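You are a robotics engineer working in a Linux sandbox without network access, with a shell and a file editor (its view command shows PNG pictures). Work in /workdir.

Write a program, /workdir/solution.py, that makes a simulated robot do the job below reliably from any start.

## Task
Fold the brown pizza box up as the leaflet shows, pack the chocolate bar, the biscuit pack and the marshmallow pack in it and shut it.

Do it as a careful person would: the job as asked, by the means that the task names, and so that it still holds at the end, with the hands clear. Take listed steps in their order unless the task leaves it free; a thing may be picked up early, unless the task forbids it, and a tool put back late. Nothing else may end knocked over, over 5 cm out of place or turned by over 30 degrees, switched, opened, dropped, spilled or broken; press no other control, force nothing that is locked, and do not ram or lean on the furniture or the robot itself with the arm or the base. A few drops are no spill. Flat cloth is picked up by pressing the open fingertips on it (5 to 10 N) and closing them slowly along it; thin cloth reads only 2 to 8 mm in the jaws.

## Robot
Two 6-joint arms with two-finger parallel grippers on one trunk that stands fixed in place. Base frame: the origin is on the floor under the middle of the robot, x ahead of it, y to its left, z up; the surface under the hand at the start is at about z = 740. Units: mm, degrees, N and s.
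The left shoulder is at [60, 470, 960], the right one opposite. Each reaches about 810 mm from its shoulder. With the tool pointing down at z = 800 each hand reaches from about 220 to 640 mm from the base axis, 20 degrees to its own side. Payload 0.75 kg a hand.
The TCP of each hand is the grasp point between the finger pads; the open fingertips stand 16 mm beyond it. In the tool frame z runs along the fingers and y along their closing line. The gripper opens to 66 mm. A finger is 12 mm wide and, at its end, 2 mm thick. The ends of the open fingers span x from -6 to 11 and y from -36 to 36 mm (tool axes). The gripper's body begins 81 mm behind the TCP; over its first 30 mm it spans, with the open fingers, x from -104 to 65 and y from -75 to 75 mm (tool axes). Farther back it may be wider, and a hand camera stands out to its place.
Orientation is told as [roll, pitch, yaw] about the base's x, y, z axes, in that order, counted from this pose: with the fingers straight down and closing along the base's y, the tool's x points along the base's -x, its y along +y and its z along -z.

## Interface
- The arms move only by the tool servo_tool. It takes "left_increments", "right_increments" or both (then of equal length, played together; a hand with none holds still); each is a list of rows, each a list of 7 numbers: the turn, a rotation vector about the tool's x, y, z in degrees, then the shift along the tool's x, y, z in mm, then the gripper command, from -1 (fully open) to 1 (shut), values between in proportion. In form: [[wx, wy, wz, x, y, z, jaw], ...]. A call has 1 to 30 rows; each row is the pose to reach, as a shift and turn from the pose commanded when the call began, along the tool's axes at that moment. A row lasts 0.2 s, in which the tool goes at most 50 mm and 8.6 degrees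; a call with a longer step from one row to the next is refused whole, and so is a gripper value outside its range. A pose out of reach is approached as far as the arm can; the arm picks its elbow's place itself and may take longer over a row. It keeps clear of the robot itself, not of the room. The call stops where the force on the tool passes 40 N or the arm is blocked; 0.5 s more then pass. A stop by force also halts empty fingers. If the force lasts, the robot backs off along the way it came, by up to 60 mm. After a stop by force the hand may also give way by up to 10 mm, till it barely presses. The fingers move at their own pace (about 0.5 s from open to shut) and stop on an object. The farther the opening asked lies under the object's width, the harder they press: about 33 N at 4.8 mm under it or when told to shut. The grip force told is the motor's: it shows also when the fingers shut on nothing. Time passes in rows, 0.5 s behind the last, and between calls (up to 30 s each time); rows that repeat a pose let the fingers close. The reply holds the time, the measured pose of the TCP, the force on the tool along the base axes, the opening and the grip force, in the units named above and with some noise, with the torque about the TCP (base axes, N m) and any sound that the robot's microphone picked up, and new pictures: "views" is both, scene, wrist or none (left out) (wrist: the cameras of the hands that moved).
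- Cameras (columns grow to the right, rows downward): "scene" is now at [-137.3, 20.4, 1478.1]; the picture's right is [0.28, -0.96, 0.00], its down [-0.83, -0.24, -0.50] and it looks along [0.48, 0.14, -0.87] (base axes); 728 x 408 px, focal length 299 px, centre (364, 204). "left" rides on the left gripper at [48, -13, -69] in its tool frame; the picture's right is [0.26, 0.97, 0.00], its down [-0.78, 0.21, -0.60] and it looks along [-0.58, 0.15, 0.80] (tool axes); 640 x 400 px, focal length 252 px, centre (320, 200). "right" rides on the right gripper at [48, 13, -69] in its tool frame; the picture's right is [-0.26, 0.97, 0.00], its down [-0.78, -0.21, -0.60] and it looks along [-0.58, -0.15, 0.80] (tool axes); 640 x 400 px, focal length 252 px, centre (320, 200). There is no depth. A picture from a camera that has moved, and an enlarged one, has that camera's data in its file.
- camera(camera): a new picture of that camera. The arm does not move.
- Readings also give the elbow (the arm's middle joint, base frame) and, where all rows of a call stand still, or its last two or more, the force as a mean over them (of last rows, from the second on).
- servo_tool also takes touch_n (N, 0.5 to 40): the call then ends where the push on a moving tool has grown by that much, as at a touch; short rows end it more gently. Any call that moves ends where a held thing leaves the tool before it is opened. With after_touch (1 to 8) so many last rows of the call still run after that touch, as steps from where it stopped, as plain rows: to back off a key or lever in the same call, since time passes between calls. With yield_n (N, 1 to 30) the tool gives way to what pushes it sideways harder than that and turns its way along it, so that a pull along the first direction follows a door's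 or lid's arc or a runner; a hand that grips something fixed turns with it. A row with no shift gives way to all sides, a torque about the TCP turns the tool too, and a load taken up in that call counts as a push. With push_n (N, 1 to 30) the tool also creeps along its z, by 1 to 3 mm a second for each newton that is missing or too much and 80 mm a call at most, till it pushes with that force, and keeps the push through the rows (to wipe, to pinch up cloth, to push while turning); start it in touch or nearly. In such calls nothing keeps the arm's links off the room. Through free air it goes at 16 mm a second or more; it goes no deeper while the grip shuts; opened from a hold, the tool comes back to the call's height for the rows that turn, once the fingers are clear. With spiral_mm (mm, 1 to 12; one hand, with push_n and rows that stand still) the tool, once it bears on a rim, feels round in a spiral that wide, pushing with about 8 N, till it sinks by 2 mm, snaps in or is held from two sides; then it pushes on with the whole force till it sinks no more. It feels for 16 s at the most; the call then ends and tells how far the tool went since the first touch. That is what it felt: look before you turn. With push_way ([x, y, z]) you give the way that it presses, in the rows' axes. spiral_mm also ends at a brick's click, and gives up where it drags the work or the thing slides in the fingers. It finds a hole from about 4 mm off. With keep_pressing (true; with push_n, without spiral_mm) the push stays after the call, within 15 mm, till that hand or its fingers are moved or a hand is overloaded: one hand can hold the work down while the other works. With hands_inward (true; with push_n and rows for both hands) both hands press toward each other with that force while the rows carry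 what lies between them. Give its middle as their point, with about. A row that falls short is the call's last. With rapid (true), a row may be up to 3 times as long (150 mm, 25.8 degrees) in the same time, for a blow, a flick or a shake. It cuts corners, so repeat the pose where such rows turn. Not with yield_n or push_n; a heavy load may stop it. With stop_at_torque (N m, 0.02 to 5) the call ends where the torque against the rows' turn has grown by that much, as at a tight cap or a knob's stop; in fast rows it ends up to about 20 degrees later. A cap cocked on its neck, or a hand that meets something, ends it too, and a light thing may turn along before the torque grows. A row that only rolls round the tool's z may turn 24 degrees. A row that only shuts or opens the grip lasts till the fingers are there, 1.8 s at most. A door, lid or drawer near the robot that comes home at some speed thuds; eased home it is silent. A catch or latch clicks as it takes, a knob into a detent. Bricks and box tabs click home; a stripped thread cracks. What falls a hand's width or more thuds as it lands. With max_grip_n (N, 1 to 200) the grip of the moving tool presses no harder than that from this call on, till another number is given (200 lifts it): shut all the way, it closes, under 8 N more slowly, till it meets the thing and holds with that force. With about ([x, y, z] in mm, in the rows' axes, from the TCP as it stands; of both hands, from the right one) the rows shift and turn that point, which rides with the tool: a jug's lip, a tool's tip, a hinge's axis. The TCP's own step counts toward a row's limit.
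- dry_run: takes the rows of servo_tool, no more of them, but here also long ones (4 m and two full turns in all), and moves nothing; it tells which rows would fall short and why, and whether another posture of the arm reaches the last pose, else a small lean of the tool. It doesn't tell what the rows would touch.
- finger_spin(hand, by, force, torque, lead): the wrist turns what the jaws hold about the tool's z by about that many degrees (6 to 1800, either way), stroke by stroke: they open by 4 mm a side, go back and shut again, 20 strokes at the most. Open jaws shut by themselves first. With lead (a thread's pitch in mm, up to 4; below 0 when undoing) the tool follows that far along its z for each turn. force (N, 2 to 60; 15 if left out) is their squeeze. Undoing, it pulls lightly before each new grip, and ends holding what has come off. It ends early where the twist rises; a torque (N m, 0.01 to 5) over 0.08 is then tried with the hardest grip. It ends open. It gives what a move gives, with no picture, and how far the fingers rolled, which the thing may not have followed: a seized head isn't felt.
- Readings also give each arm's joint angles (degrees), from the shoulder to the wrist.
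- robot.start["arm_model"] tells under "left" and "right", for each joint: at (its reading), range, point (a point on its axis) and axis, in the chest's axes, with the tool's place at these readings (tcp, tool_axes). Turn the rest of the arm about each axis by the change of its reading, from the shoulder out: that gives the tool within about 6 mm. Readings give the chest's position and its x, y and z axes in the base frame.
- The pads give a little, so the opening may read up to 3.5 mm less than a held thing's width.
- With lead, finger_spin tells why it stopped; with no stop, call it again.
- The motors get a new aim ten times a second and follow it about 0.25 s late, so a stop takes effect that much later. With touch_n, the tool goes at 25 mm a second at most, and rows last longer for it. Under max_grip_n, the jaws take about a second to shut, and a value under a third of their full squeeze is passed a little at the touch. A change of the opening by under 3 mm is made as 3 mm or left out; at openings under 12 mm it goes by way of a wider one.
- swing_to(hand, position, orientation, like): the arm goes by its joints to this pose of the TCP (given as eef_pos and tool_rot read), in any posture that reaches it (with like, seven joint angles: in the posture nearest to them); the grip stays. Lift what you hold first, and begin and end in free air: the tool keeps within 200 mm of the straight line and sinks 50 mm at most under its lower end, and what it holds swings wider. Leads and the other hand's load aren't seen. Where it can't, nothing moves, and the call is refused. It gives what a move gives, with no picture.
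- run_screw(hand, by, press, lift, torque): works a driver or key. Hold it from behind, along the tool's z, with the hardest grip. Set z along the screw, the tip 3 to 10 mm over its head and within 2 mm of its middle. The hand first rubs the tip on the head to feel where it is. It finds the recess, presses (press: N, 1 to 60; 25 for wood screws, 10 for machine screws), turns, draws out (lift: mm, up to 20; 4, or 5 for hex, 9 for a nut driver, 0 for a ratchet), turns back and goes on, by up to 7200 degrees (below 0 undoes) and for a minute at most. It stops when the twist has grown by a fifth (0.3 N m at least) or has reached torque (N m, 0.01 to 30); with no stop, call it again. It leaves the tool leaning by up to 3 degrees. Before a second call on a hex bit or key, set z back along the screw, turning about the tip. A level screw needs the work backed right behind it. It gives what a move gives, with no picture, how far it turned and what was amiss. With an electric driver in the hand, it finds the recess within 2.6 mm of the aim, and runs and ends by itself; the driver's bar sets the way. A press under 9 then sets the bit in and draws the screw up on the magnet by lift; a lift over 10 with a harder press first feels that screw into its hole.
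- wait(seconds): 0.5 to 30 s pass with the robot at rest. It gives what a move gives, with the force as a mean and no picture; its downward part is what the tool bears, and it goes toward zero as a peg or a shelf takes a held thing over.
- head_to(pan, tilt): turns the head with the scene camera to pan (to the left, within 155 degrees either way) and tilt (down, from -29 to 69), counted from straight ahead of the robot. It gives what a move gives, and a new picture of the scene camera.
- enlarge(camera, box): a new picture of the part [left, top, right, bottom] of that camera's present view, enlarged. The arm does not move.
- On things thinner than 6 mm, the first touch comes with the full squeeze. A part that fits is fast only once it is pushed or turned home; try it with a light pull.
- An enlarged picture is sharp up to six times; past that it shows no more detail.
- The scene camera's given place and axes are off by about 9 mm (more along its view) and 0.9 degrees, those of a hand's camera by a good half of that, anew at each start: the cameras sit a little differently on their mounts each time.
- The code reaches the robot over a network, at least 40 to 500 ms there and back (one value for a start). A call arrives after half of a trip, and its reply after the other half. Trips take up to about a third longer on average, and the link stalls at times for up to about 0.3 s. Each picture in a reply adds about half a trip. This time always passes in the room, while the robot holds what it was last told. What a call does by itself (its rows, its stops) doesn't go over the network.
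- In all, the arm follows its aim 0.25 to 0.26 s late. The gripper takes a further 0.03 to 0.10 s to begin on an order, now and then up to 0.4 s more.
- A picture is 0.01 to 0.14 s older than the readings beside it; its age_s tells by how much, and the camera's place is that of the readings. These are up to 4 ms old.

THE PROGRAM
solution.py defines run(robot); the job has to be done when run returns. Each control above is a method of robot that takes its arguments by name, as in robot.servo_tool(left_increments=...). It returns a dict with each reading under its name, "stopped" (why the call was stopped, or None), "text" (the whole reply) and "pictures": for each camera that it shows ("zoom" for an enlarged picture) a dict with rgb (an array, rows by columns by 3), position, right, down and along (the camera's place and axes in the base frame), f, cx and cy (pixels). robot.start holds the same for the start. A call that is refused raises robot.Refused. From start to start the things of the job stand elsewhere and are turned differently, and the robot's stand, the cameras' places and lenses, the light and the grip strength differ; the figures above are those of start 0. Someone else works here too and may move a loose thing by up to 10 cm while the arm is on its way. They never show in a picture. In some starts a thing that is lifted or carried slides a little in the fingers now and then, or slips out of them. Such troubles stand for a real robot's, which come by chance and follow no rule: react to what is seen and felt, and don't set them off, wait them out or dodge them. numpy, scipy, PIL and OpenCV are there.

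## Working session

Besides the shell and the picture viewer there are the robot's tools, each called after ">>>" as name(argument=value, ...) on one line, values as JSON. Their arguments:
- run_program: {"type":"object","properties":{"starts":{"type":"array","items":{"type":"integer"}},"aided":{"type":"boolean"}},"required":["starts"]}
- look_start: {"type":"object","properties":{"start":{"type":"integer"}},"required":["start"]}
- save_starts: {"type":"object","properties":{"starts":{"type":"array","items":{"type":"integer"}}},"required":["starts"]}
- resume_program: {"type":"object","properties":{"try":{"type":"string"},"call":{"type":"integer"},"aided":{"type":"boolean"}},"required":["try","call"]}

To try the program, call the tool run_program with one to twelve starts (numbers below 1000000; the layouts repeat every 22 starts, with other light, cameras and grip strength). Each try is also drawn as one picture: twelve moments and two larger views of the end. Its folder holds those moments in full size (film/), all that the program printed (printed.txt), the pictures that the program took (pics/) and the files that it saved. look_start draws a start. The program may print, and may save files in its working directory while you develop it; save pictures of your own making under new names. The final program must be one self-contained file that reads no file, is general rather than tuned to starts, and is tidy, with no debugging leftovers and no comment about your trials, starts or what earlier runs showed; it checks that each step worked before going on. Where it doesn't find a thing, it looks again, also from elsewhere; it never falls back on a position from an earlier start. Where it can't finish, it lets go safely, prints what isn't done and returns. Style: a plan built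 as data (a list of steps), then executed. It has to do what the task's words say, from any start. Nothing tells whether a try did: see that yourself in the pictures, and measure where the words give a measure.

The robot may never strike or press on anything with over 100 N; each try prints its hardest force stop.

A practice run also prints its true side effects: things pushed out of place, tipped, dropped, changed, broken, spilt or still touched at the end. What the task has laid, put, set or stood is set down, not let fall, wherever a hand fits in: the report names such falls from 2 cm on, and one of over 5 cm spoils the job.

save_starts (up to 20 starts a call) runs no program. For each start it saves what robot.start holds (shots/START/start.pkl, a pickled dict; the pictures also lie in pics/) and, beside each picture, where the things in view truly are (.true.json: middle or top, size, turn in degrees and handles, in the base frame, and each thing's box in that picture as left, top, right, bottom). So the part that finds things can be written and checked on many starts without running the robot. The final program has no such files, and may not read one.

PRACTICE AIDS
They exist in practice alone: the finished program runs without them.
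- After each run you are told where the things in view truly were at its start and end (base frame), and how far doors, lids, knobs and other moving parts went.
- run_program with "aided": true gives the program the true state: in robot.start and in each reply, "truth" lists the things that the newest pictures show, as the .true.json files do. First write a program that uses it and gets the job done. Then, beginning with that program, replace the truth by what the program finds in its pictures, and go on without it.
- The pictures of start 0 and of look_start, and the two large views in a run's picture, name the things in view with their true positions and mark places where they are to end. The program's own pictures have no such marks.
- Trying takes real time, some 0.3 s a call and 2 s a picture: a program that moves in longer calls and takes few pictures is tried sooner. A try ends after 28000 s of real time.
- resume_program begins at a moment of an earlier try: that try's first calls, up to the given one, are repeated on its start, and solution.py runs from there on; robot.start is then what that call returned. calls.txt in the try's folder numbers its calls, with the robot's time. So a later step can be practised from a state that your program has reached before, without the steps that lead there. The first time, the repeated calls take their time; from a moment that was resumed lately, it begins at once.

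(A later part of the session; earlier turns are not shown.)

```bash
cd /workdir; sed -n 480,970p src/f_job.py
```

```text
        """Pinches an upright panel and holds it at an angle, pressing it on the table; gives the goal for any angle."""
        point = crease.spot(angle, crease.length - depth)
        tools = [crease.turned(angle - 90) @ self.tool(lean, toward, s * crease.out) for lean in (22, 30, 38, 45) for s in (1, -1)]
        R = min(tools, key=lambda R: self.cost(hand, [self.at(point, R)]) + (GRIPPER[hand] @ R.T @ toward).max() / 100 + 1 + R[2, 2])
        self.go_over(hand, self.at(point + (depth + 20) * Z, R, width=OPEN), height=120, views='wrist')
        self.glance(hand)
        self.arms.move({hand: [self.at(point, R, width=30), Goal(), Goal(width=16), Goal(width=0), Goal(), Goal(), Goal(push=-force * Z), Goal()]},
                       speed=12, max_grip_n=200)
        DEV.hand(self, hand, 'steady', crease.name)  # DEV
        if not self.holds_card(hand):
            raise Failed(f'the {crease.name} is not between the fingers')
        self.eye.expect(crease.name, angle, 2)
        return lambda other: self.at(crease.spot(other, crease.length - depth), crease.turned(other - angle) @ R)

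    def let_go(self, hand, height=110):
        self.arms.move({hand: [self.relaxed(hand, 0), Goal(width=26), Goal(), Goal(self.arms.pose(hand)[0] + 45 * Z), self.lifted(hand, height)]})

    def fold_ear(self, side, end):
        """One hand holds a side wall leaning out a little, so that its ear swings clear of the floor. A finger of
        the other sweeps the ear round, and the jaws squeeze it toward the wall."""
        hand, sign = 'right' if end > 0 else 'left', SIDES[side]
        name, wall = f'{side} {"back" if end > 0 else "front"} ear', Crease(side + ' side', (91.5 * sign, -40 * end), sign * X, 51.5)
        self.gauge(name, -75, 115)
        held = self.steady(OTHER[hand], wall, end * Y, 86)

        def sweeping(style, angle, lift=0.):
            R, E = turn(Z * np.interp(angle, (-20, 70), (style[1], 0))) @ style[0], turn(Z * sign * end * angle)
            outer, normal = np.sign(sign * R[0, 1]), sign * E @ X
            point = [93.5 * sign, 93.2 * end, 32 + lift] + 40 * end * E @ Y + (CARD / 2 + standoff(R, -outer, normal, 19)) * normal
            width = np.clip(95.5 - sign * point[0] + np.interp(angle, (124, 142), (12, 0)), 14, OPEN)
            return self.at(point, R, -outer * width / 2, width)
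        first, last = self.eye.angle(name) - 18, 154
        styles = [(self.tool(lean, -end * Y, s * X), -veer * end) for lean in range(15, 41, 5) for s in (1, -1) for veer in (0, 20, 35)]
        style = min(styles, key=lambda style: 1 + style[0][2, 2] + abs(style[1]) / 200
                    + self.cost(hand, [sweeping(style, angle) for angle in (first, 0, 40, 100, last)]))
        DEV.log('style', style[0][:, 2] * 10, style[1], [round(self.cost(hand, [sweeping(style, angle)]), 1) for angle in (first, 0, 40, 100, last)])  # DEV
        above = sweeping(style, 0, 45)
        self.go_over(hand, Goal(above.p, above.R, OPEN), height=110, views='wrist')
        self.glance(hand)
        first = self.eye.angle(name) - 18
        self.arms.move({hand: [sweeping(style, first, 40), sweeping(style, first), Goal()]})
        self.arms.move({hand: [sweeping(style, angle) for angle in np.linspace(first, 124, 20)] + [Goal()]}, speed=9)
        DEV.look(self, hand)  # DEV
        DEV.hand(self, hand, 'half', name, side + ' side')  # DEV
        self.arms.move({hand: [sweeping(style, angle) for angle in np.linspace(130, last, 5)] + [Goal()] * 10}, speed=6)
        DEV.look(self, hand)  # DEV
        DEV.hand(self, hand, 'full', name, side + ' side')  # DEV
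        self.arms.move({hand: [sweeping(style, angle) for angle in np.linspace(146, 66, 9)] + [sweeping(style, 66, 70)]}, speed=10)
        self.arms.move({OTHER[hand]: [held(91.5), Goal()]})
        self.let_go(OTHER[hand])
        DEV.look(self, hand)  # DEV
        DEV.hand(self, hand, 'left', name, side + ' side')  # DEV
        self.eye.expect(name, 87, 6)
        self.eye.expect(wall.name, 91, 2)
        self.clear(*HANDS)
        self.recheck()
        self.gauge(wall.name)
        if not 62 < self.gauge(name, -75, 115) < 100:
            raise Failed(f'the {name} does not stay folded')

    def raise_front(self):
        """Lifts the front wall upright by the edge of the inner wall that hangs on it."""
        hand, crease = 'left', Crease('inner', (0, -154.2), -Y, 48.1)
        self.hold('right', np.array([0, 125, CARD]), -Y)
        base = self.choose_base(hand, crease, [(crease.spot(0, 25), 0), (crease.spot(38, 25), 38), (np.array([0, -80, 90]), 15)])
        self.take(hand, crease, base, inset=11)
        radius = crease.length - GRASP

        def carried(front, over):
            point = on_panel('inner', (0, -154.2 - radius, CARD / 2), {'front': front, 'inner': over})
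            return self.at(point, crease.turned(min(15, front + over - 90)) @ base, push=-2 * Z)
        self.arms.move({hand: [carried(*pose) for pose in np.linspace((0, 90), (55, 50), 8)]
                        + [carried(*pose) for pose in np.linspace((55, 50), (92, 25), 8)] + [Goal()] * 14}, views='wrist')
        DEV.hand(self, hand, 'up', 'front', 'rim', 'inner', 'right front ear', 'right side')  # DEV
        self.arms.move({hand: [carried(*pose) for pose in np.linspace((92, 25), (58, 32), 6)]
                        + [Goal(push=REST), Goal(width=30), Goal(width=48), Goal(), self.lifted(hand, 150)]}, views='wrist')
        DEV.hand(self, hand, 'left', 'front', 'rim', 'inner', 'right front ear', 'right side')  # DEV
        for name, angle in (('front', 50), ('rim', 0), ('inner', 32)):
            self.eye.expect(name, angle, 8)

    def roll_inner(self):
        """One fingertip takes the inner wall over and down while the other backs the front wall."""
        hand, crease, base = 'left', Crease('inner', (0, -96.6), -Y, 51.3), self.tool(13, -X, -Y)

        def pushing(front, over, outside=0., squeeze=0.):
            rim = np.interp(over, (60, 130, 180), (0, 10, 60))
            point = on_panel('inner', (-55, -193, -outside), {'front': front, 'rim': rim, 'inner': over - rim})
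            lean = min(35, .8 * (180 - over))
            width = 52 if over < 90 else min(52, (point[1] + 98.1 + np.interp(over, (90, 130), (4, 0))) / np.cos(np.radians(lean)))
            return self.inner(crease, base, point, -lean, width, max(0, width - squeeze), -np.interp(over, (60, 120, 150, 175), (0, 8, 6, 3)) * Z)

        def backing(front, outside=0.):
            return self.outer(crease, base, on_panel('front', (-55, -116, -outside), {'front': front}), -45, OPEN, OPEN, REST)
        if self.arms.clicks >= 2:
            return self.check_front()
        if not self.arms.goal['right'].push.any():
            self.hold('right', np.array([0, 125, CARD]), -Y)
        front, over = self.eye.angle('front'), self.eye.angle('rim') + self.eye.angle('inner')
        names = 'front', 'rim', 'inner', 'right front ear', 'right side', 'left front ear', 'left side'  # DEV
        if over < 70:
            upright = 90, max(45, over)
            start, path = pushing(front, over, 22), [pushing(*pose) for pose in np.r_[
                np.linspace((front, over), upright, 8), np.linspace(upright, (90, 130), 12)]]
        else:                                           # it has been rolled over before: the outer finger leads
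            first = backing(front, 10)
            start = Goal(first.p - 45 * first.R[:, 2], first.R, OPEN)
            path = [first] + [backing(angle) for angle in np.linspace(front, 88, 8)] + [Goal(), pushing(90, 130)]
        self.go_over(hand, start, height=150)
        self.arms.move({hand: path + [Goal()]}, speed=8)
        DEV.hand(self, hand, 'over', *names)  # DEV
        self.arms.move({hand: [pushing(90, over, 0, np.interp(over, (130, 165, 180), (0, 4, 10))) for over in np.linspace(130, 180, 14)] + [Goal(), Goal(), Goal()]}, speed=6, views='wrist')
        DEV.hand(self, hand, 'shut', *names)  # DEV
        self.lock_tabs()

    def lock_tabs(self):
        """Presses on the rim and eases the squeeze on the walls, till the tabs are heard to click."""
        arms, R = self.arms, self.tool(38, -X, X)
        beside = self.at(np.array([86., 0, 98]), R, width=0)
        self.go_over('right', beside, height=100)
        top = np.array([65, self.tip('left', 2.5)[1], 56])
        for _ in range(3):
            near = self.at(top - 20 * R[:, 2], R)
            arms.move({'right': [near, Goal()]}, speed=16)
            arms.trim('right')
            self.bear_down('right', self.at(top, R), 20)
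            miss = self.tip('right', 2.5) - top
            DEV.log('miss', top, miss)  # DEV
            if miss[2] > -7:
                break
            arms.move({'right': [self.relaxed('right', 0), self.at(top + miss * [1, 1, 0] + 16 * Z, R)]}, speed=10)
            top[1] -= 4 * np.sign(miss[1])              # it has slid off the rim on that side
        for force in (25, 29, 32, 34):
            self.press('right', force)
            arms.move({'left': [Goal(width=0)] + [Goal()] * 4 + [Goal(width=12.5)] + [Goal()] * 5})
            DEV.hand(self, 'right', 'top', 'front', 'rim', 'inner')  # DEV
            if arms.clicks >= 2:
                arms.move({'right': [Goal()] * 28})     # the creases settle
                break
        arms.attempt({'right': [self.relaxed('right', 0), near, beside]})
        arms.move({'left': [self.relaxed('left', 0), Goal(width=OPEN), Goal(), Goal(), self.lifted('left', 110)]})
        self.clear(*HANDS)
        self.check_front()

    def check_front(self):
        for name in ('front', 'rim', 'inner', 'right side', 'left side', 'right front ear', 'left front ear'):
            self.eye.expect(name, 90, 1)
        self.recheck('front')
        if self.eye.angle('front') < 80:
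            self.eye.expect('rim', 33, 5)
            self.eye.expect('inner', 72, 8)
            self.arms.clicks = 0
            raise Failed('the tabs have not locked')
        self.eye.expect('front', 90, 1)

    def raise_back(self):
        """Lifts the lid by its flap and draws it taut, which stands the back wall up; then lays it out again."""
        arms, hand, crease = self.arms, 'right', Crease('flap', (0, 331), Y, 41.7)
        self.hold('left', np.array([0, 25, CARD]), Y, 24)
        base = self.choose_base(hand, crease, [(crease.spot(0, 25), 0), (crease.spot(38, 25), 38), (crease.spot(55, 30), -35),
                                               (np.array([0, 40, 260]), 0)])
        self.take(hand, crease, base)

        def carried(back, lid, flap, pull):
            point = on_panel('flap', (0, 331 + crease.length - GRASP, CARD / 2), dict(back=back, lid=lid, flap=flap))
            return self.at(point, crease.turned(back + lid + flap - 90) @ base, push=pull * crease.turned(back + lid) @ Y)

        def arc(*poses):
            return [carried(*pose) for a, b in zip(poses, poses[1:]) for pose in np.linspace(a, b, 7)[1:]]
        upright, flat = (91, 14, -10, 11), (0, 0, 55, 9)
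        arms.move({hand: arc((0, 0, 60, 0), (40, 6, 40, 5), upright) + [Goal()] * 3}, speed=22)
        DEV.look(self, hand); DEV.hand(self, hand, 'up', 'back', 'lid', 'flap')  # DEV
        arms.move({hand: arc(upright, (45, 0, 35, 2), flat)}, speed=22)
        arms.move({hand: [Goal(push=arms.goal[hand].push - 5 * Z)] + [Goal()] * 29})
        DEV.look(self, hand); DEV.hand(self, hand, 'down', 'back', 'lid', 'flap'); DEV.hand(self, 'left')  # DEV
        self.crease_flap(hand, crease, base)

    def crease_flap(self, hand, crease, base):
        """Folds the pinched flap a little past upright; it keeps the spring that will hold the lid shut."""
        self.bend(hand, crease, base, 60, 102)
        self.bend(hand, crease, base, 102, 72)
        self.arms.move({hand: [self.relaxed(hand, 0), Goal(width=40), Goal(), Goal(), self.lifted(hand, 110)]})
        self.clear(*HANDS)
        self.eye.expect('back', 4, 5)
        self.eye.expect('lid', -3, 5)
        self.eye.expect('flap', 56, 8)
        self.eye.limp = {'back', 'lid'}
        self.recheck('flap')

    def stand_wing(self, side):
        self.stand(Crease(side + ' wing', (87.3 * SIDES[side], 272), SIDES[side] * X, 43.2, 35), (0, 25), 164, 102)

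    def lift_lid(self):
        """Takes the lid up by a wing till the back wall stands, and lets it sink to where it stays."""
        arms, hand, wing = self.arms, 'right', 99.
        if self.eye.angle('back') < 15 and self.gauge('left wing') < 88:
            self.stand_wing('left')
        self.hold('left', np.array([-25, 0, CARD]), Y, 20)

        def carried(base, back, lid, off=0.):
            point = on_panel('right wing', (115 + off, 245, CARD / 2), {'back': back, 'lid': lid, 'right wing': wing})
            return self.at(point, turn(X * (back + lid)) @ turn(Y * (90 - wing)) @ base)
        arc = np.linspace((0, 0), (87, 4), 14)
        base = min((self.tool(lean, -Y, s * X) for lean in (42, 46, 50) for s in (1, -1)),
                   key=lambda base: self.cost(hand, [carried(base, *pose) for pose in arc[[0, 6, 13]]]))
        DEV.log('base', base[:, 2], base[:, 0], [round(self.cost(hand, [carried(base, *pose)]), 1) for pose in arc[[0, 6, 13]]])  # DEV
        DEV.log([np.int32(joints_of(hand, g.p, g.R)).tolist() for g in [carried(base, *pose) for pose in arc[::3]]])  # DEV
        above = carried(base, 0, 0, 45)
        self.go_over(hand, Goal(above.p, above.R, OPEN), height=120, views='wrist')
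        self.glance(hand)
        rest = self.eye.angle('back'), self.eye.angle('lid')
        arms.move({hand: [carried(base, *rest, 45), Goal(width=36), carried(base, *rest), Goal(width=16), Goal(width=0)] + [Goal()] * 4},
                  speed=12, max_grip_n=14)
        DEV.hand(self, hand, 'wing', 'right wing', 'back', 'lid')  # DEV
        if not self.holds_card(hand):
            raise Failed('the wing is not between the fingers')
        arms.move({hand: [carried(base, *pose) for pose in arc[1:]] + [Goal()] * 14}, speed=22)
        DEV.look(self, hand); DEV.hand(self, hand, 'up', 'right wing', 'back', 'lid')  # DEV
        arms.move({hand: [carried(base, *pose) for pose in arc[:4:-1]] + [Goal(), Goal(width=30), Goal(), Goal(), carried(base, *arc[5], 50)]}, speed=22)
        DEV.hand(self, hand, 'left', 'right wing', 'back', 'lid')  # DEV
        self.clear(*HANDS, height=230)
        self.eye.expect('back', 30, 12)
        self.eye.expect('lid', 0, 6)
        self.recheck('back', 'lid')
        if self.eye.angle('back') + self.eye.angle('lid') < 16:
            raise Failed('the lid has not stayed up')

    # ----- the packs

    def find_pack(self, name):
        """Where a pack lies on the table: x, y, yaw."""
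        for pan, tilt in HEAD:
            self.turn_head(pan, tilt)
            if DEV.fake: return DEV.pack(name)  # DEV
            pose, fit = self.eye.fit_pack(self.overview, name)
            DEV.log('pack', name, pose, round(fit, 2), DEV.pack(name))  # DEV
            if fit > .45:
< truncated lines 237-242 >
...f DEV.fake: return pose  # DEV
        near, fit = self.eye.fit_pack(self.eye.see('left', self.arms.reply['pictures']['left'], self.arms.reply), name, pose)
        DEV.log('near', near, round(fit, 2), DEV.pack(name)); DEV.keep(self, 'left', self.arms.reply['pictures']['left'], {})  # DEV
        if fit < .6 or np.linalg.norm(near - pose) > 22:
            raise Failed(f'the {name} is no longer where it was')
        return near

    def on_pack(self, pose, grasp, height, width=None):
        """The goal that has the fingertips at a height on both sides of a pack's middle."""
        lean, flip, side = grasp
        way = turn(Z * (pose[2] + flip)) @ X
        R = self.tool(lean, way, side * np.cross(Z, way))
        return Goal(np.r_[pose[:2], TABLE + height] - R @ [low_corner(R), 0, TIP_Z], R, width, REST)

    def slot(self, x, grasp):
        """The pose of a pack that lies in the box at this X."""
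        origin, B = self.eye.box()
        return np.r_[(origin + B @ [x, 2, 0])[:2], self.eye.x[Eye.BOX][2] + 90 - grasp[1]]

    def in_box(self, x, grasp, height):
        return self.on_pack(self.slot(x, grasp), grasp, height + CARD)

    def carry(self, start, end, grasp, height=105):
        """Goals that take a pack level from above one pose to above another, turning the way that is easier."""
        ends = [np.r_[end[:2], start[2] + (end[2] - start[2]) % 360 - back] for back in (0, 360)]
        return min(([self.on_pack(pose, grasp, height) for pose in np.linspace(start, end, 10)] for end in ends),
                   key=lambda goals: max(strain('left', goal.p, goal.R) for goal in goals))

    def draw_near(self, name, pose):
        """Draws a pack that lies too far out toward the left shoulder, with the fingertips resting on its top."""
        arms, hand, tall = self.arms, 'left', PACKS[name][0][2]
        out = unit(np.r_[pose[:2] - SHOULDER[hand][:2], 0])
        way = turn(Z * pose[2]) @ X
        way *= np.sign(way @ np.cross(Z, out))

        def above(R, pose, height, shift=0.):
            return Goal(np.r_[pose[:2], TABLE + tall + height] - shift * out - R @ [low_corner(R), 0, TIP_Z], R, 40, REST)
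        R = min((self.tool(lean, out, s * np.cross(Z, out)) for lean in (25, 32, 39, 46) for s in (1, -1)),
                key=lambda R: max(.6, strain(hand, above(R, pose, 0).p, R)) + 1 + R[2, 2])
        self.go_over(hand, above(R, pose, 25), height=100, views='wrist')
        pose = self.close_look(name, pose)
        pull = np.clip(np.linalg.norm(pose[:2] - SHOULDER[hand][:2]) - 560, 30, 110)
        arms.move({hand: [above(R, pose, 8), above(R, pose, -5), Goal(), Goal()]}, speed=6)
        DEV.hand(self, hand, 'on top'); DEV.log(arms.pose(hand)[0] - arms.goal[hand].p)  # DEV
        arms.move({hand: [above(R, pose, -5, pull), Goal()]}, speed=10)
        DEV.look(self, hand); DEV.hand(self, hand, 'drawn'); DEV.log(arms.pose(hand)[0] - arms.goal[hand].p, DEV.pack(name))  # DEV
        if DEV.fake: DEV.things[name]['centre'] = np.array(DEV.things[name]['centre']) - pull * out  # DEV
        self.clear(hand, height=90)

    def choose_grasp(self, name, pose, down):
        """The best way to hold a pack for its whole journey (lean, flip, side), and what that costs."""
        low = PACKS[name][0][2] - BITE

        def cost(grasp):
            goals = [self.on_pack(pose, grasp, low), *self.carry(pose, self.slot(down, grasp), grasp), self.in_box(down, grasp, low)]
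            return max(self.cost('left', goals), 2 + (TABLE - body('left', goals[0])[:, 2].min()) / 30)
        return min((cost(grasp) + grasp[0] / 150, grasp) for grasp in product(range(0, 46, 5), (0, 180), (1, -1)))

    def packed(self, name):
        """Whether the last picture from the head shows this pack in the tray."""
        if DEV.fake: return name in DEV.done  # DEV
        pose, fit = self.eye.fit_pack(self.view, name, inside=True)
        DEV.log('inside', name, (self.eye.box()[1].T @ (np.r_[pose[:2], TABLE] - self.eye.box()[0]))[:2], round(fit, 2))  # DEV
        return fit > .35

    def pick_up(self, name, down):
        """Closes the left hand lightly on a pack; gives the pack's pose and the grasp."""
        arms, hand, (_, wide, tall) = self.arms, 'left', PACKS[name][0]
        for _ in range(3):
            pose = self.find_pack(name)
            cost, grasp = self.choose_grasp(name, pose, down)
            DEV.log('grasp', grasp, round(cost, 2))  # DEV
            if cost < 1.3 or np.linalg.norm(pose[:2] - SHOULDER[hand][:2]) < 570:
                break
            self.draw_near(name, pose)
        self.go_over(hand, self.on_pack(pose, grasp, 70, OPEN), height=130, views='wrist')
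        pose = self.close_look(name, pose)
        arms.move({hand: [self.on_pack(pose, grasp, tall + 14), Goal()]}, speed=14, views='wrist')
        arms.trim(hand)
        pose = self.close_look(name, pose)
        arms.move({hand: [self.on_pack(pose, grasp, tall + 14), self.on_pack(pose, grasp, tall - BITE), Goal()]}, speed=10)
        arms.trim(hand)
        arms.move({hand: [Goal(), Goal(width=0)] + [Goal()] * 8}, max_grip_n=5)
        DEV.hand(self, hand, 'gripped')  # DEV
        if DEV.fake: arms.reply['left_grip_width'] = wide  # DEV
        if abs(arms.width(hand) - wide) > 6:
            raise Failed(f'the {name} is not between the fingers')
        return pose, grasp

    def pack(self, name, down, final):
        """Takes a pack from the table, lowers it into the box at one X and slides it along to another."""
        arms, hand, (_, wide, tall) = self.arms, 'left', PACKS[name][0]
        if self.packed(name):
            return
        (pose, grasp), low = self.pick_up(name, down), tall - BITE
        try:
            arms.move({hand: self.carry(pose, self.slot(down, grasp), grasp) + [Goal()]}, carrying=True, speed=22, views='wrist')
            arms.trim(hand)
            DEV.hand(self, hand, 'above')  # DEV
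            self.eye.carried = [pack_hull(name, self.slot(down, grasp), 105 - low)]
            self.glance(hand)
            path = (down, 90), (down, 55), (down, 18), (max(final, down - 4), 4), (max(final, down - 4), 4), (final, 3), (final, -1.5)
            arms.move({hand: [self.in_box(x, grasp, low + height) for x, height in path] + [Goal(), Goal()]}, carrying=True, speed=10)
        except Failed:
            if abs(arms.width(hand) - wide) < 6:        # it is still held: back on the table with it
                arms.attempt({hand: [self.lifted(hand, 120), self.on_pack(pose, grasp, 105), self.on_pack(pose, grasp, low - 1.5), Goal()]}, speed=12)
            raise
        finally:
            self.eye.carried = []
        DEV.look(self, hand); DEV.hand(self, hand, 'down')  # DEV
        arms.move({hand: [Goal(width=arms.width(hand) + 7), Goal(), Goal(), Goal(), self.lifted(hand, 90)]}, speed=14)
        self.clear(hand, height=130)
        self.recheck()
        DEV.packed(name)  # DEV
        if not self.packed(name):
            raise Failed(f'the {name} is not to be seen in the box')

    # ----- the lid

    def swing_lid(self):
        """The right fingertips take the lid over from behind and hold it half shut; the left ones back the box.
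        A lid that is creased already is first pushed next to its crease, so that its wings pass over the ears."""
        arms, hand, R = self.arms, 'right', self.tool(45, Y, -Y)
        self.go_over('left', self.at(np.array([0, -120, 30]), R, width=0), height=110, check=True)
        arms.move({'left': [self.at(np.array([0, -100, 28]), R), Goal()]}, speed=6)

        def pushing(style, back, lid, radius, off=0.):
            (steep, side), L = style, turn(X * (back + lid))
            R = self.tool(np.interp(back + lid, (70, 150), (steep, 35)), -Y, side * X)
            corner = 8.5 * np.clip(8 * R[:, 0] @ L[:, 2], -1, 1)
            point = on_panel('lid', (0, 147.5 + radius + corner * np.sign(R[2, 0]), -off), dict(back=back, lid=lid))
            return self.at(point - R[:, 0] * (2.5 + corner - low_corner(R)), R, width=OPEN)
        back, lid = self.eye.angle('back'), self.eye.angle('lid')
        radius, low = 25 if lid > 25 else 130, back + lid < 80
        start, upright, end = (back, lid, radius), (88, max(8, lid), radius), (90, 62, 130)
        beyond = back, lid, 215 if low else radius, 16
        style = min(product((50, 56, 62), (1, -1)), key=lambda style: self.cost(
            hand, [pushing(style, *pose) for pose in (beyond, (*start, 16), upright, end)]) - style[0] / 200)
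        DEV.log('style', style, np.array(start))  # DEV
        self.go_over(hand, pushing(style, *beyond), height=200 if back + lid < 50 else 270)
        path = (*start, 16), *np.linspace(start, upright, 10), *np.linspace(upright, end, 12)
        arms.move({hand: [pushing(style, *pose) for pose in path] + [Goal(), Goal()]}, speed=14)
        DEV.hand(self, hand, 'over', 'back', 'lid', 'flap', 'right wing', 'left wing')  # DEV
        self.eye.expect('back', 88, 3)
        self.eye.expect('lid', 64, 4)
        self.eye.expect('flap', self.eye.angle('flap'), 2)
        arms.move({'left': [self.at(np.array([0, -140, 55]), R), self.at(np.array([0, -150, 150]), R)]})
        self.recheck()
        DEV.state(self, 'swung')  # DEV
        if abs(self.slope() - 62) > 10:
            raise Failed('the lid has not come over')

    def slope(self):
        """How far the lid has come over from upright; 90 when it is shut."""
        return self.eye.angle('back') + self.eye.angle('lid') - 90

    def tip(self, hand, x, finger=0.):
        """Where a place on the fingertips' edge truly is, in the box frame."""
        (p, R), (origin, B) = self.arms.pose(hand), self.eye.box()
        return B.T @ (p + R @ [x, finger, TIP_Z] - origin)

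    def back_up(self):
        """Stands the right fingertips against the top of the back wall."""
        R = min((self.tool(38, -Y, side * X) for side in (1, -1)), key=lambda R: self.cost('right', [self.at(np.array([0, 125, 35]), R)]))
        self.go_over('right', self.at(np.array([0, 135, 36]), R, width=OPEN), height=150)
        self.eye.expect('back', 86, 3)
        self.recheck()
        wall = on_panel('back', (0, 141, 0), {'back': self.eye.angle('back')})
        self.arms.move({'right': [self.at(wall - 17 * R[:, 0] * np.sign(R[2, 0]), R), Goal()]}, speed=6)

    def on_flap(self, slope, flap, radius, off=0.):
        back = min(90, self.eye.angle('back'))
        return on_panel('flap', (0, 331 + radius, -off), dict(back=back, lid=slope + 90 - back, flap=flap))

    def guiding(self, pose, rest, shift=REST, down=0.):
        """The goal that has the front left fingertip on the flap, pushing against its spring."""
        push = turn(X * (90 + pose[0] + pose[1])) @ Z * max(0, pose[1] - rest) * .16 - down * Z
        return self.at(self.on_flap(*pose) + shift, self.tool(45, Y, -Y), STRADDLE / 2, STRADDLE, push)

    def catch_flap(self):
        """A left fingertip takes the lid over by its flap, and the right ones go to the back wall; gives the pose reached."""
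        rest = self.eye.angle('flap')
        first, last = (self.slope(), rest, 27), (self.slope() + 4, rest + 10, 27)
        self.go_over('left', self.guiding((*first, 20), rest), height=160)
        self.arms.move({'left': [self.guiding(first, rest), self.guiding(last, rest), Goal()]}, speed=6)
        DEV.look(self, 'left'); DEV.hand(self, 'left', 'taken', 'back', 'lid', 'flap')  # DEV
        self.back_up()
        return last

    def tuck_flap(self, pose):
        """The fingertip folds the flap in, slowly lest it slide off, and leads it down behind the front wall."""
        arms, hand, rest, shift = self.arms, 'left', pose[1] - 10, REST
        self.eye.expect('back', min(86.5, self.eye.angle('back')), 2)
        for goal, rows in TUCK:
            goal = max(goal[0], min(self.slope(), 80) - 1), *goal[1:]
            goals = [self.guiding(step, rest, shift, 2 * (goal[0] > 75)) for step in np.linspace(pose, goal, rows + 1)[1:]]
            arms.move({hand: goals + [Goal(), Goal()], 'right': [Goal(push=-goal.push * [1, 1, 0]) for goal in goals]}, speed=6)
            DEV.look(self, hand); DEV.hand(self, hand, f'guided {shift}', 'back', 'lid', 'flap', 'right wing', 'left wing')  # DEV
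            pose, shift = goal, np.clip(shift + .7 * (self.on_flap(*goal) - self.tip(hand, 2.5, STRADDLE / 2)), -9, 9)
            if goal[0] < 76:
                self.eye.expect('lid', goal[0] + 91 - self.eye.angle('back'), 4)
                self.eye.expect('flap', goal[1] - 6, 8)
                self.recheck()
                DEV.state(self)  # DEV
                if self.slope() > goal[0] + 7.5:
                    raise Failed('the flap has slid from under the fingertip')
        top = self.tip(hand, 2.5, -STRADDLE / 2)
        path = [self.at(top, self.tool(lean, Y, -Y), -w / 2, w, -2 * Z) for lean, w in ((38, 36), (31, 36), (25, 39), (22, 45), (22, 52), (22, 58))]
        arms.move({hand: path + [Goal()], 'right': [Goal(push=REST)]}, spin=4)
        DEV.look(self, hand); DEV.hand(self, hand, 'rolled', 'back', 'lid', 'flap', 'right wing', 'left wing')  # DEV
        self.press_lid(self.tool(22, Y, -Y), min(top[1], -62), 58)
        arms.move({'right': [Goal(arms.goal['right'].p + self.eye.box()[1] @ Y * 20)]})

    def press_lid(self, R, y, width):
        """The rear left fingertip presses the lid down level with the rim, and waits for the creases to settle."""
        arms, hand = self.arms, 'left'
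        goals = [self.at(np.array([0, y, z]), R, -width / 2, width, -push * Z) for z, push in ((66, 1), (54, 3))]
        for _ in range(4):
            arms.move({hand: goals + [Goal()] * 3}, speed=5)
            DEV.look(self, hand); DEV.hand(self, hand, 'pressed', 'back', 'lid', 'flap', 'right wing', 'left wing')  # DEV
            excess = self.tip(hand, 2.5, -width / 2)[2] - 53.5
            if excess < 1.2 or arms.force(hand)[2] > 12:
                break
            goals = [Goal(push=arms.goal[hand].push - min(3, 1 + excess / 2) * Z)]
        arms.move({hand: [Goal()] * 25})
        arms.move({hand: [self.relaxed(hand, 0), self.lifted(hand, 130)]}, speed=8)

    def inspect_lid(self):
        self.clear(*HANDS)
        for name in ('back', 'lid', 'flap'):
            self.eye.expect(name, 90, 3)
        self.recheck('back', 'lid')
        DEV.state(self)  # DEV

    def shut(self):
        """Swings the lid over, tucks its flap in and presses it home."""
        if self.slope() < 76:
            self.eye.expect('flap', min(56, self.eye.angle('flap')), 8)
            self.recheck('flap')
            self.swing_lid()
            self.tuck_flap(self.catch_flap())
            self.inspect_lid()
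        if 76 <= self.slope() < 87:
            R = self.tool(22, Y, -Y)
            self.go_over('left', self.at(np.array([0, -66, 105]), R, width=0), check=True)
            self.press_lid(R, -66, 0)
            self.inspect_lid()
        if self.slope() < 85:
            raise Failed('the lid does not stay shut')
```

```bash
cd /workdir; cat src/c_card.py src/e_move.py src/g_plan.py
```

```text
# ------------------------------------------------------------------------------------------ the blank

def mirror(points, sx=1, sy=1):
    return [(x * sx, y * sy) for x, y in points]


def across(*points):
    return list(points) + mirror(points[::-1], -1)


CARD = 3.
SIDES = {'right': 1, 'left': -1}
EAR = [(94.5, 93.2), (141.1, 93.2), (141.1, 132), (131.3, 152.4), (94.5, 152.4)]
WING = [(87.3, 151.5), (103.5, 161), (118.5, 177), (127, 192), (130.5, 207), (130.5, 306.5), (87.3, 323)]
TAB = [(34, -201), (67.5, -201), (66.5, -206), (35, -206)]
# Each panel: the panel it hangs on, a point of its crease, the way it lies from there, its flat outlines.
# The floor's angle is how far the tray is rocked up about the back wall's crease.
PANELS = {
    'floor': (None, (0, 96.7), (0, -1), [across((93, -96.6), (93, 96.7))]),
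    'front': ('floor', (0, -96.6), (0, -1), [across((93.5, -96.6), (93.5, -147.7))]),
    'rim': ('front', (0, -147.7), (0, -1), [across((89.5, -147.7), (89.5, -154.2))]),
    'inner': ('rim', (0, -154.2), (0, -1), [across((89.4, -154.2), (86.8, -202.3)), TAB, mirror(TAB, -1)]),
    'back': ('floor', (0, 96.7), (0, 1), [across((92.5, 96.7), (92.5, 147.5))]),
    'lid': ('back', (0, 147.5), (0, 1), [across((87.3, 147.5), (87.3, 331))]),
    'flap': ('lid', (0, 331), (0, 1), [across((83.2, 331), (71, 372.7))])}
for _side, _sign in SIDES.items():
    PANELS[_side + ' side'] = ('floor', (91.5 * _sign, 0), (_sign, 0),
                               [mirror([(91.5, -93.2), (143, -93.2), (143, 93.2), (91.5, 93.2)], _sign)])
    PANELS[_side + ' front ear'] = (_side + ' side', (0, -93.2), (0, -1), [mirror(EAR, _sign, -1)])
    PANELS[_side + ' back ear'] = (_side + ' side', (0, 93.2), (0, 1), [mirror(EAR, _sign)])
    PANELS[_side + ' wing'] = ('lid', (87.3 * _sign, 0), (_sign, 0), [mirror(WING, _sign)])
NAMES = list(PANELS)
# A stretch of the cut edge that faces up when a panel stands: its ends on the flat blank.
CUT_EDGES = {}
for _side, _sign in SIDES.items():
    for _part, _ends in (('side', [(143, -85), (143, 85)]), ('front ear', [(141.1, -103), (141.1, -131)]),
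                         ('back ear', [(141.1, 103), (141.1, 131)]), ('wing', [(130.5, 210), (130.5, 303)])):
        CUT_EDGES[f'{_side} {_part}'] = mirror(_ends, _sign)
SWING = {name: (-60, 110) for name in NAMES if 'ear' in name} | {'lid': (-25, 95), 'back': (0, 95), 'front': (0, 95), 'rim': (0, 95)}
OUTLINES = [(i, np.array(points, float)) for i, name in enumerate(NAMES) for points in PANELS[name][3]]


def panel_frames(angles):
    """For each panel, the rotation and shift from the flat blank to the box frame (angles: one a panel)."""
    R, t = {None: np.eye(3)}, {None: np.zeros(3)}
    for (name, (parent, crease, way, _)), angle in zip(PANELS.items(), angles):
        crease, fold = np.array([*crease, CARD / 2]), turn(np.array([way[1], -way[0], 0]) * angle)
        R[name], t[name] = R[parent] @ fold, R[parent] @ (crease - fold @ crease) + t[parent]
    return np.array([R[name] for name in NAMES]), np.array([t[name] for name in NAMES])


def card_hulls(frames):
    return [np.vstack([np.c_[points, np.full(len(points), z)] for z in (0, CARD)]) @ frames[0][i].T + frames[1][i]
            for i, points in OUTLINES]


def edge_samples(step=5.):
    """Points on the edges of both faces of each panel: their panels, flat places and edge directions."""
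    rows = []
    for i, points in OUTLINES:
        for a, b in zip(points, np.roll(points, -1, 0)):
            count = max(1, int(np.linalg.norm(b - a) / step))
            rows += [[i, *(a + (k + .5) / count * (b - a)), z, *unit(b - a), 0] for k in range(count) for z in (0, CARD)]
    rows = np.array(rows)
    return rows[:, 0].astype(int), rows[:, 1:4], rows[:, 4:]


EDGE_PANEL, EDGE_POINT, EDGE_WAY = edge_samples()


def place(frames, panels, points):
    return np.einsum('nij,nj->ni', frames[0][panels], points) + frames[1][panels]


def on_panel(name, point, angles):
    """Where a point of the flat blank lies when the creases named stand at these angles."""
    return place(panel_frames([angles.get(k, 0.) for k in NAMES]), [NAMES.index(name)], np.array([point], float))[0]


# Each pack: its length, width and height, and the range of its hue (blue over red, counted from the card's).
PACKS = {'chocolate bar': ((125, 40, 17), (.36, 9)), 'biscuit pack': ((125, 42, 22), (-9, .12)),
         'marshmallow pack': ((125, 44, 22), (.12, .36))}


def pack_hull(name, pose, height=0.):
    length, width, tall = PACKS[name][0]
    return block((-length / 2, -width / 2, 0), (length / 2, width / 2, tall)) @ turn(Z * pose[2]).T + [*pose[:2], TABLE + height]


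def finger_samples():
    """Points on the outline of the open fingertips (tool frame), edge directions and points inside."""
    rows = []
    for s in (-1, 1):
        near, far = np.array([8.8, 33.3 * s, 17.]), np.array([-1.5, 33.3 * s, 17.])
        for start, way, spots in ((near, far - near, np.linspace(.2, .8, 6)),
                                  (far, np.array([-.14, 0, -1]), np.linspace(2, 10, 5)),
                                  (near, np.array([.2, .46 * s, -1]), np.linspace(2, 14, 7))):
            rows += [[start + u * way, unit(way), (near + far) / 2 - 10 * Z] for u in spots]
    return np.array(rows).transpose(1, 0, 2)


FINGER_POINT, FINGER_WAY, FINGER_INSIDE = finger_samples()


# --------------------------------------------------------------------------------------------- moving

OPEN = 66.


def limited(last, pose):
    """The pose, or as much of the way to it as one row can go."""
    step, twist = pose[0] - last[0], turn_of(pose[1] @ last[1].T)
    share = 1 / max(1, np.linalg.norm(step) / 49, np.linalg.norm(twist) / 8.4)
    return last[0] + share * step, turn(share * twist) @ last[1]


class Goal:
    """Where a hand is to be: its true pose, its opening and the force it is to exert (base frame).

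    What is left out stays as it was. A goal marked free is reached by the joints instead of on a line.
    """

    def __init__(self, p=None, R=None, width=None, push=None, free=False):
        self.p, self.R, self.width, self.push, self.free = p, R, width, push, free

    def after(self, last):
        return Goal(*[getattr(last, k) if getattr(self, k) is None else getattr(self, k)
                      for k in ('p', 'R', 'width', 'push')], self.free)


class Arms:
    """Moves the hands to true poses, allowing for joint offsets, joint friction and softness."""

    def __init__(self, robot, eye):
        self.robot, self.eye, self.reply = robot, eye, robot.start
        self.goal, self.sent, self.q, self.way, self.clicks = {}, {}, {}, {}, 0
        for hand in HANDS:
            self.take_over(hand, min(OPEN, self.width(hand)))

    def call(self, name, **arguments):
        reply = getattr(self.robot, name)(**arguments)
        DEV.called(reply)  # DEV
        if 'left_eef_pos' in reply:
            self.reply = reply
            self.clicks += ''.join(re.findall('heard.*', reply['text'])).count('click')
        return reply

    def width(self, hand):
        return self.reply[hand + '_grip_width']

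    def grip(self, hand):
        return self.reply[hand + '_grasp_force']

    def force(self, hand):
        return np.array(self.reply[hand + '_contact_force'], float)

    def torque(self, hand):
        return np.array(self.reply[hand + '_wrist_torque'], float)

    def pose(self, hand):
        """Where the hand truly is."""
        return chain(hand, joints_of(hand, *read_pose(self.reply, hand)) + self.eye.offsets(hand))[:2]

    def take_over(self, hand, width):
        """Starts afresh from where the hand is read to be."""
        self.sent[hand] = read_pose(self.reply, hand)
        self.q[hand], self.way[hand] = joints_of(hand, *self.sent[hand]), np.zeros(6)
        self.goal[hand] = Goal(*self.pose(hand), width, np.zeros(3))

    def trim(self, hand):
        """In free air: takes what the hand lies off its goal into the next move."""
        if DEV.fake: return  # DEV
        (p, R), (p_goal, R_goal) = read_pose(self.reply, hand), chain(hand, self.q[hand])[:2]
        self.sent[hand] = (self.sent[hand][0] + .8 * (p - p_goal), turn(.8 * turn_of(R @ R_goal.T)) @ self.sent[hand][1])

    def rows(self, hand, goals, speed, spin):
        rows, last = [], self.goal[hand]
        for goal in goals:
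            goal = goal.after(last)
            if goal.free:
                qa, qb = joints_of(hand, last.p, last.R), joints_of(hand, goal.p, goal.R)

                def between(u):
                    return chain(hand, qa + u * (qb - qa))[:2]
            else:
                def between(u):
                    return last.p + u * (goal.p - last.p), turn(u * turn_of(goal.R @ last.R.T)) @ last.R
            poses = [between(u) for u in np.linspace(0, 1, 9)]
            count = 8 * max(max(np.linalg.norm(b[0] - a[0]) / speed, np.linalg.norm(turn_of(b[1] @ a[1].T)) / spin)
                            for a, b in zip(poses, poses[1:]))
            count = max(1, int(np.ceil(max(count, np.linalg.norm(goal.push - last.push) / 7) - 1e-3)))
            rows += [Goal(*between(u), goal.width, last.push + u * (goal.push - last.push))
                     for u in np.arange(1, count + 1) / count]
            last = goal
        return rows

    def command(self, hand, goal):
        """The pose to ask for, so that the hand comes to its goal."""
        q = joints_of(hand, goal.p, goal.R) - self.eye.offsets(hand)
        self.way[hand] = np.clip(self.way[hand] * (not goal.push.any()) + wrap(q - self.q[hand]) / .1, -1, 1)
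        self.q[hand] = q
        if DEV.fake: return goal.p, goal.R  # DEV
        p, _, points, axes = chain(hand, q)
        lead = PLAY * self.way[hand] + np.cross(axes, p - points) @ goal.push / 1000 / STIFFNESS
        lead[1] -= .23 + .0031 * (np.linalg.norm((p - SHOULDER[hand])[:2]) - 450)
        lead[4] -= .12
        return chain(hand, q + lead)[:2]

    def move(self, paths, speed=28., spin=6.5, views=None, carrying=False, **options):
        """Takes each hand named through its goals; a hand that presses on something keeps pressing."""
        paths = {hand: self.rows(hand, goals, speed, spin) for hand, goals in paths.items()}
        paths.update({hand: [goal] for hand, goal in self.goal.items() if hand not in paths and goal.push.any()})
        count = max(map(len, paths.values()))
        for first in range(0, count, 30):
            arguments = dict(options, views=views) if views and first + 30 >= count else dict(options)
            for hand, rows in paths.items():
                (p0, R0), increments = self.sent[hand], []
                for k in range(first, min(count, first + 30)):
                    self.goal[hand] = goal = rows[min(k, len(rows) - 1)]
                    self.sent[hand] = p, R = limited(self.sent[hand], self.command(hand, goal))
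                    increments.append(np.r_[turn_of(R0.T @ R), R0.T @ (p - p0), 1 - 2 * goal.width / OPEN].tolist())
                arguments[hand + '_increments'] = increments
            reply = self.call('servo_tool', **arguments)
            trouble = reply['stopped'] or ''.join(re.findall('.*out of reach.*', reply['text']))
            if trouble:
                row = re.search(r'row (\d+)', trouble)
                done = first + (int(row[1]) if row else 0)
                rest = {hand: rows[min(done, len(rows) - 1):] for hand, rows in paths.items()}
                for hand in paths:
                    self.take_over(hand, rest[hand][0].width)
                if carrying or not row or 'held thing' not in trouble:
                    raise Stopped(f'a move ended early: {trouble}')
                return self.move(rest, speed, spin, views, **options)
        return reply

    def attempt(self, paths, **options):
        """A move that may well be stopped; tells whether it ran to its end."""
        try:
            return bool(self.move(paths, **options))
        except Stopped:
            return False



# ------------------------------------------------------------------------------------------- the plan

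CLOSE, NEAR = (10, 14, 3.5), (14, 20, 20)               # how near its station the box has to be: x, y, yaw
TRIES = 4
TRIES = 3  # DEV
# Each step: what it does, how near its station the box is brought first (None: left where it is), action, arguments.
PLAN = [
    ('find the blank', None, Job.survey, ()),
    ('find where the hands truly are', None, Job.calibrate, ()),
    ('stand the right side up', CLOSE, Job.stand_side, ('right',)),
    ('stand the left side up', CLOSE, Job.stand_side, ('left',)),
    ('fold the right front ear in', CLOSE, Job.fold_ear, ('right', -1)),
    ('fold the left front ear in', CLOSE, Job.fold_ear, ('left', -1)),
    ('fold the right back ear in', CLOSE, Job.fold_ear, ('right', 1)),
    ('fold the left back ear in', CLOSE, Job.fold_ear, ('left', 1)),
    ('raise the front wall', CLOSE, Job.raise_front, ()),
    ('roll the inner wall over and lock its tabs', None, Job.roll_inner, ()),
    ('crease the back wall and fold the flap', CLOSE, Job.raise_back, ()),
    ('fold the left wing', CLOSE, Job.stand_wing, ('left',)),
    ('fold the right wing', CLOSE, Job.stand_wing, ('right',)),
    ('raise the back wall', CLOSE, Job.lift_lid, ()),
    ('pack the chocolate bar', NEAR, Job.pack, ('chocolate bar', -42, -42)),
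    ('pack the biscuit pack', None, Job.pack, ('biscuit pack', 20, -7)),
    ('pack the marshmallow pack', None, Job.pack, ('marshmallow pack', 51, 47)),
    ('shut the lid and tuck its flap in', None, Job.shut, ())]


def perform(robot, job, words, slack, action, arguments):
    """Does a step; after a failure the hands withdraw, the box is looked at anew and the step begins again."""
    for attempt in range(TRIES):
        try:
            if attempt and job.overview:
                job.recheck(*job.eye.limp)
            if slack:
                job.drag(np.array(slack) / (1.4 if attempt else 1))
            action(job, *arguments)
            return True
        except (Failed, robot.Refused) as trouble:
            print(f'{words}: {trouble}')
            DEV.trouble(job)  # DEV
            job.withdraw()
    return False


def run(robot):
    job = Job(robot)
    for k, step in enumerate(PLAN):
        if not perform(robot, job, *step):
            print('Not done:', '; '.join(words for words, *_ in PLAN[k:]))
            return
    print('The box is folded, packed and shut.')
```

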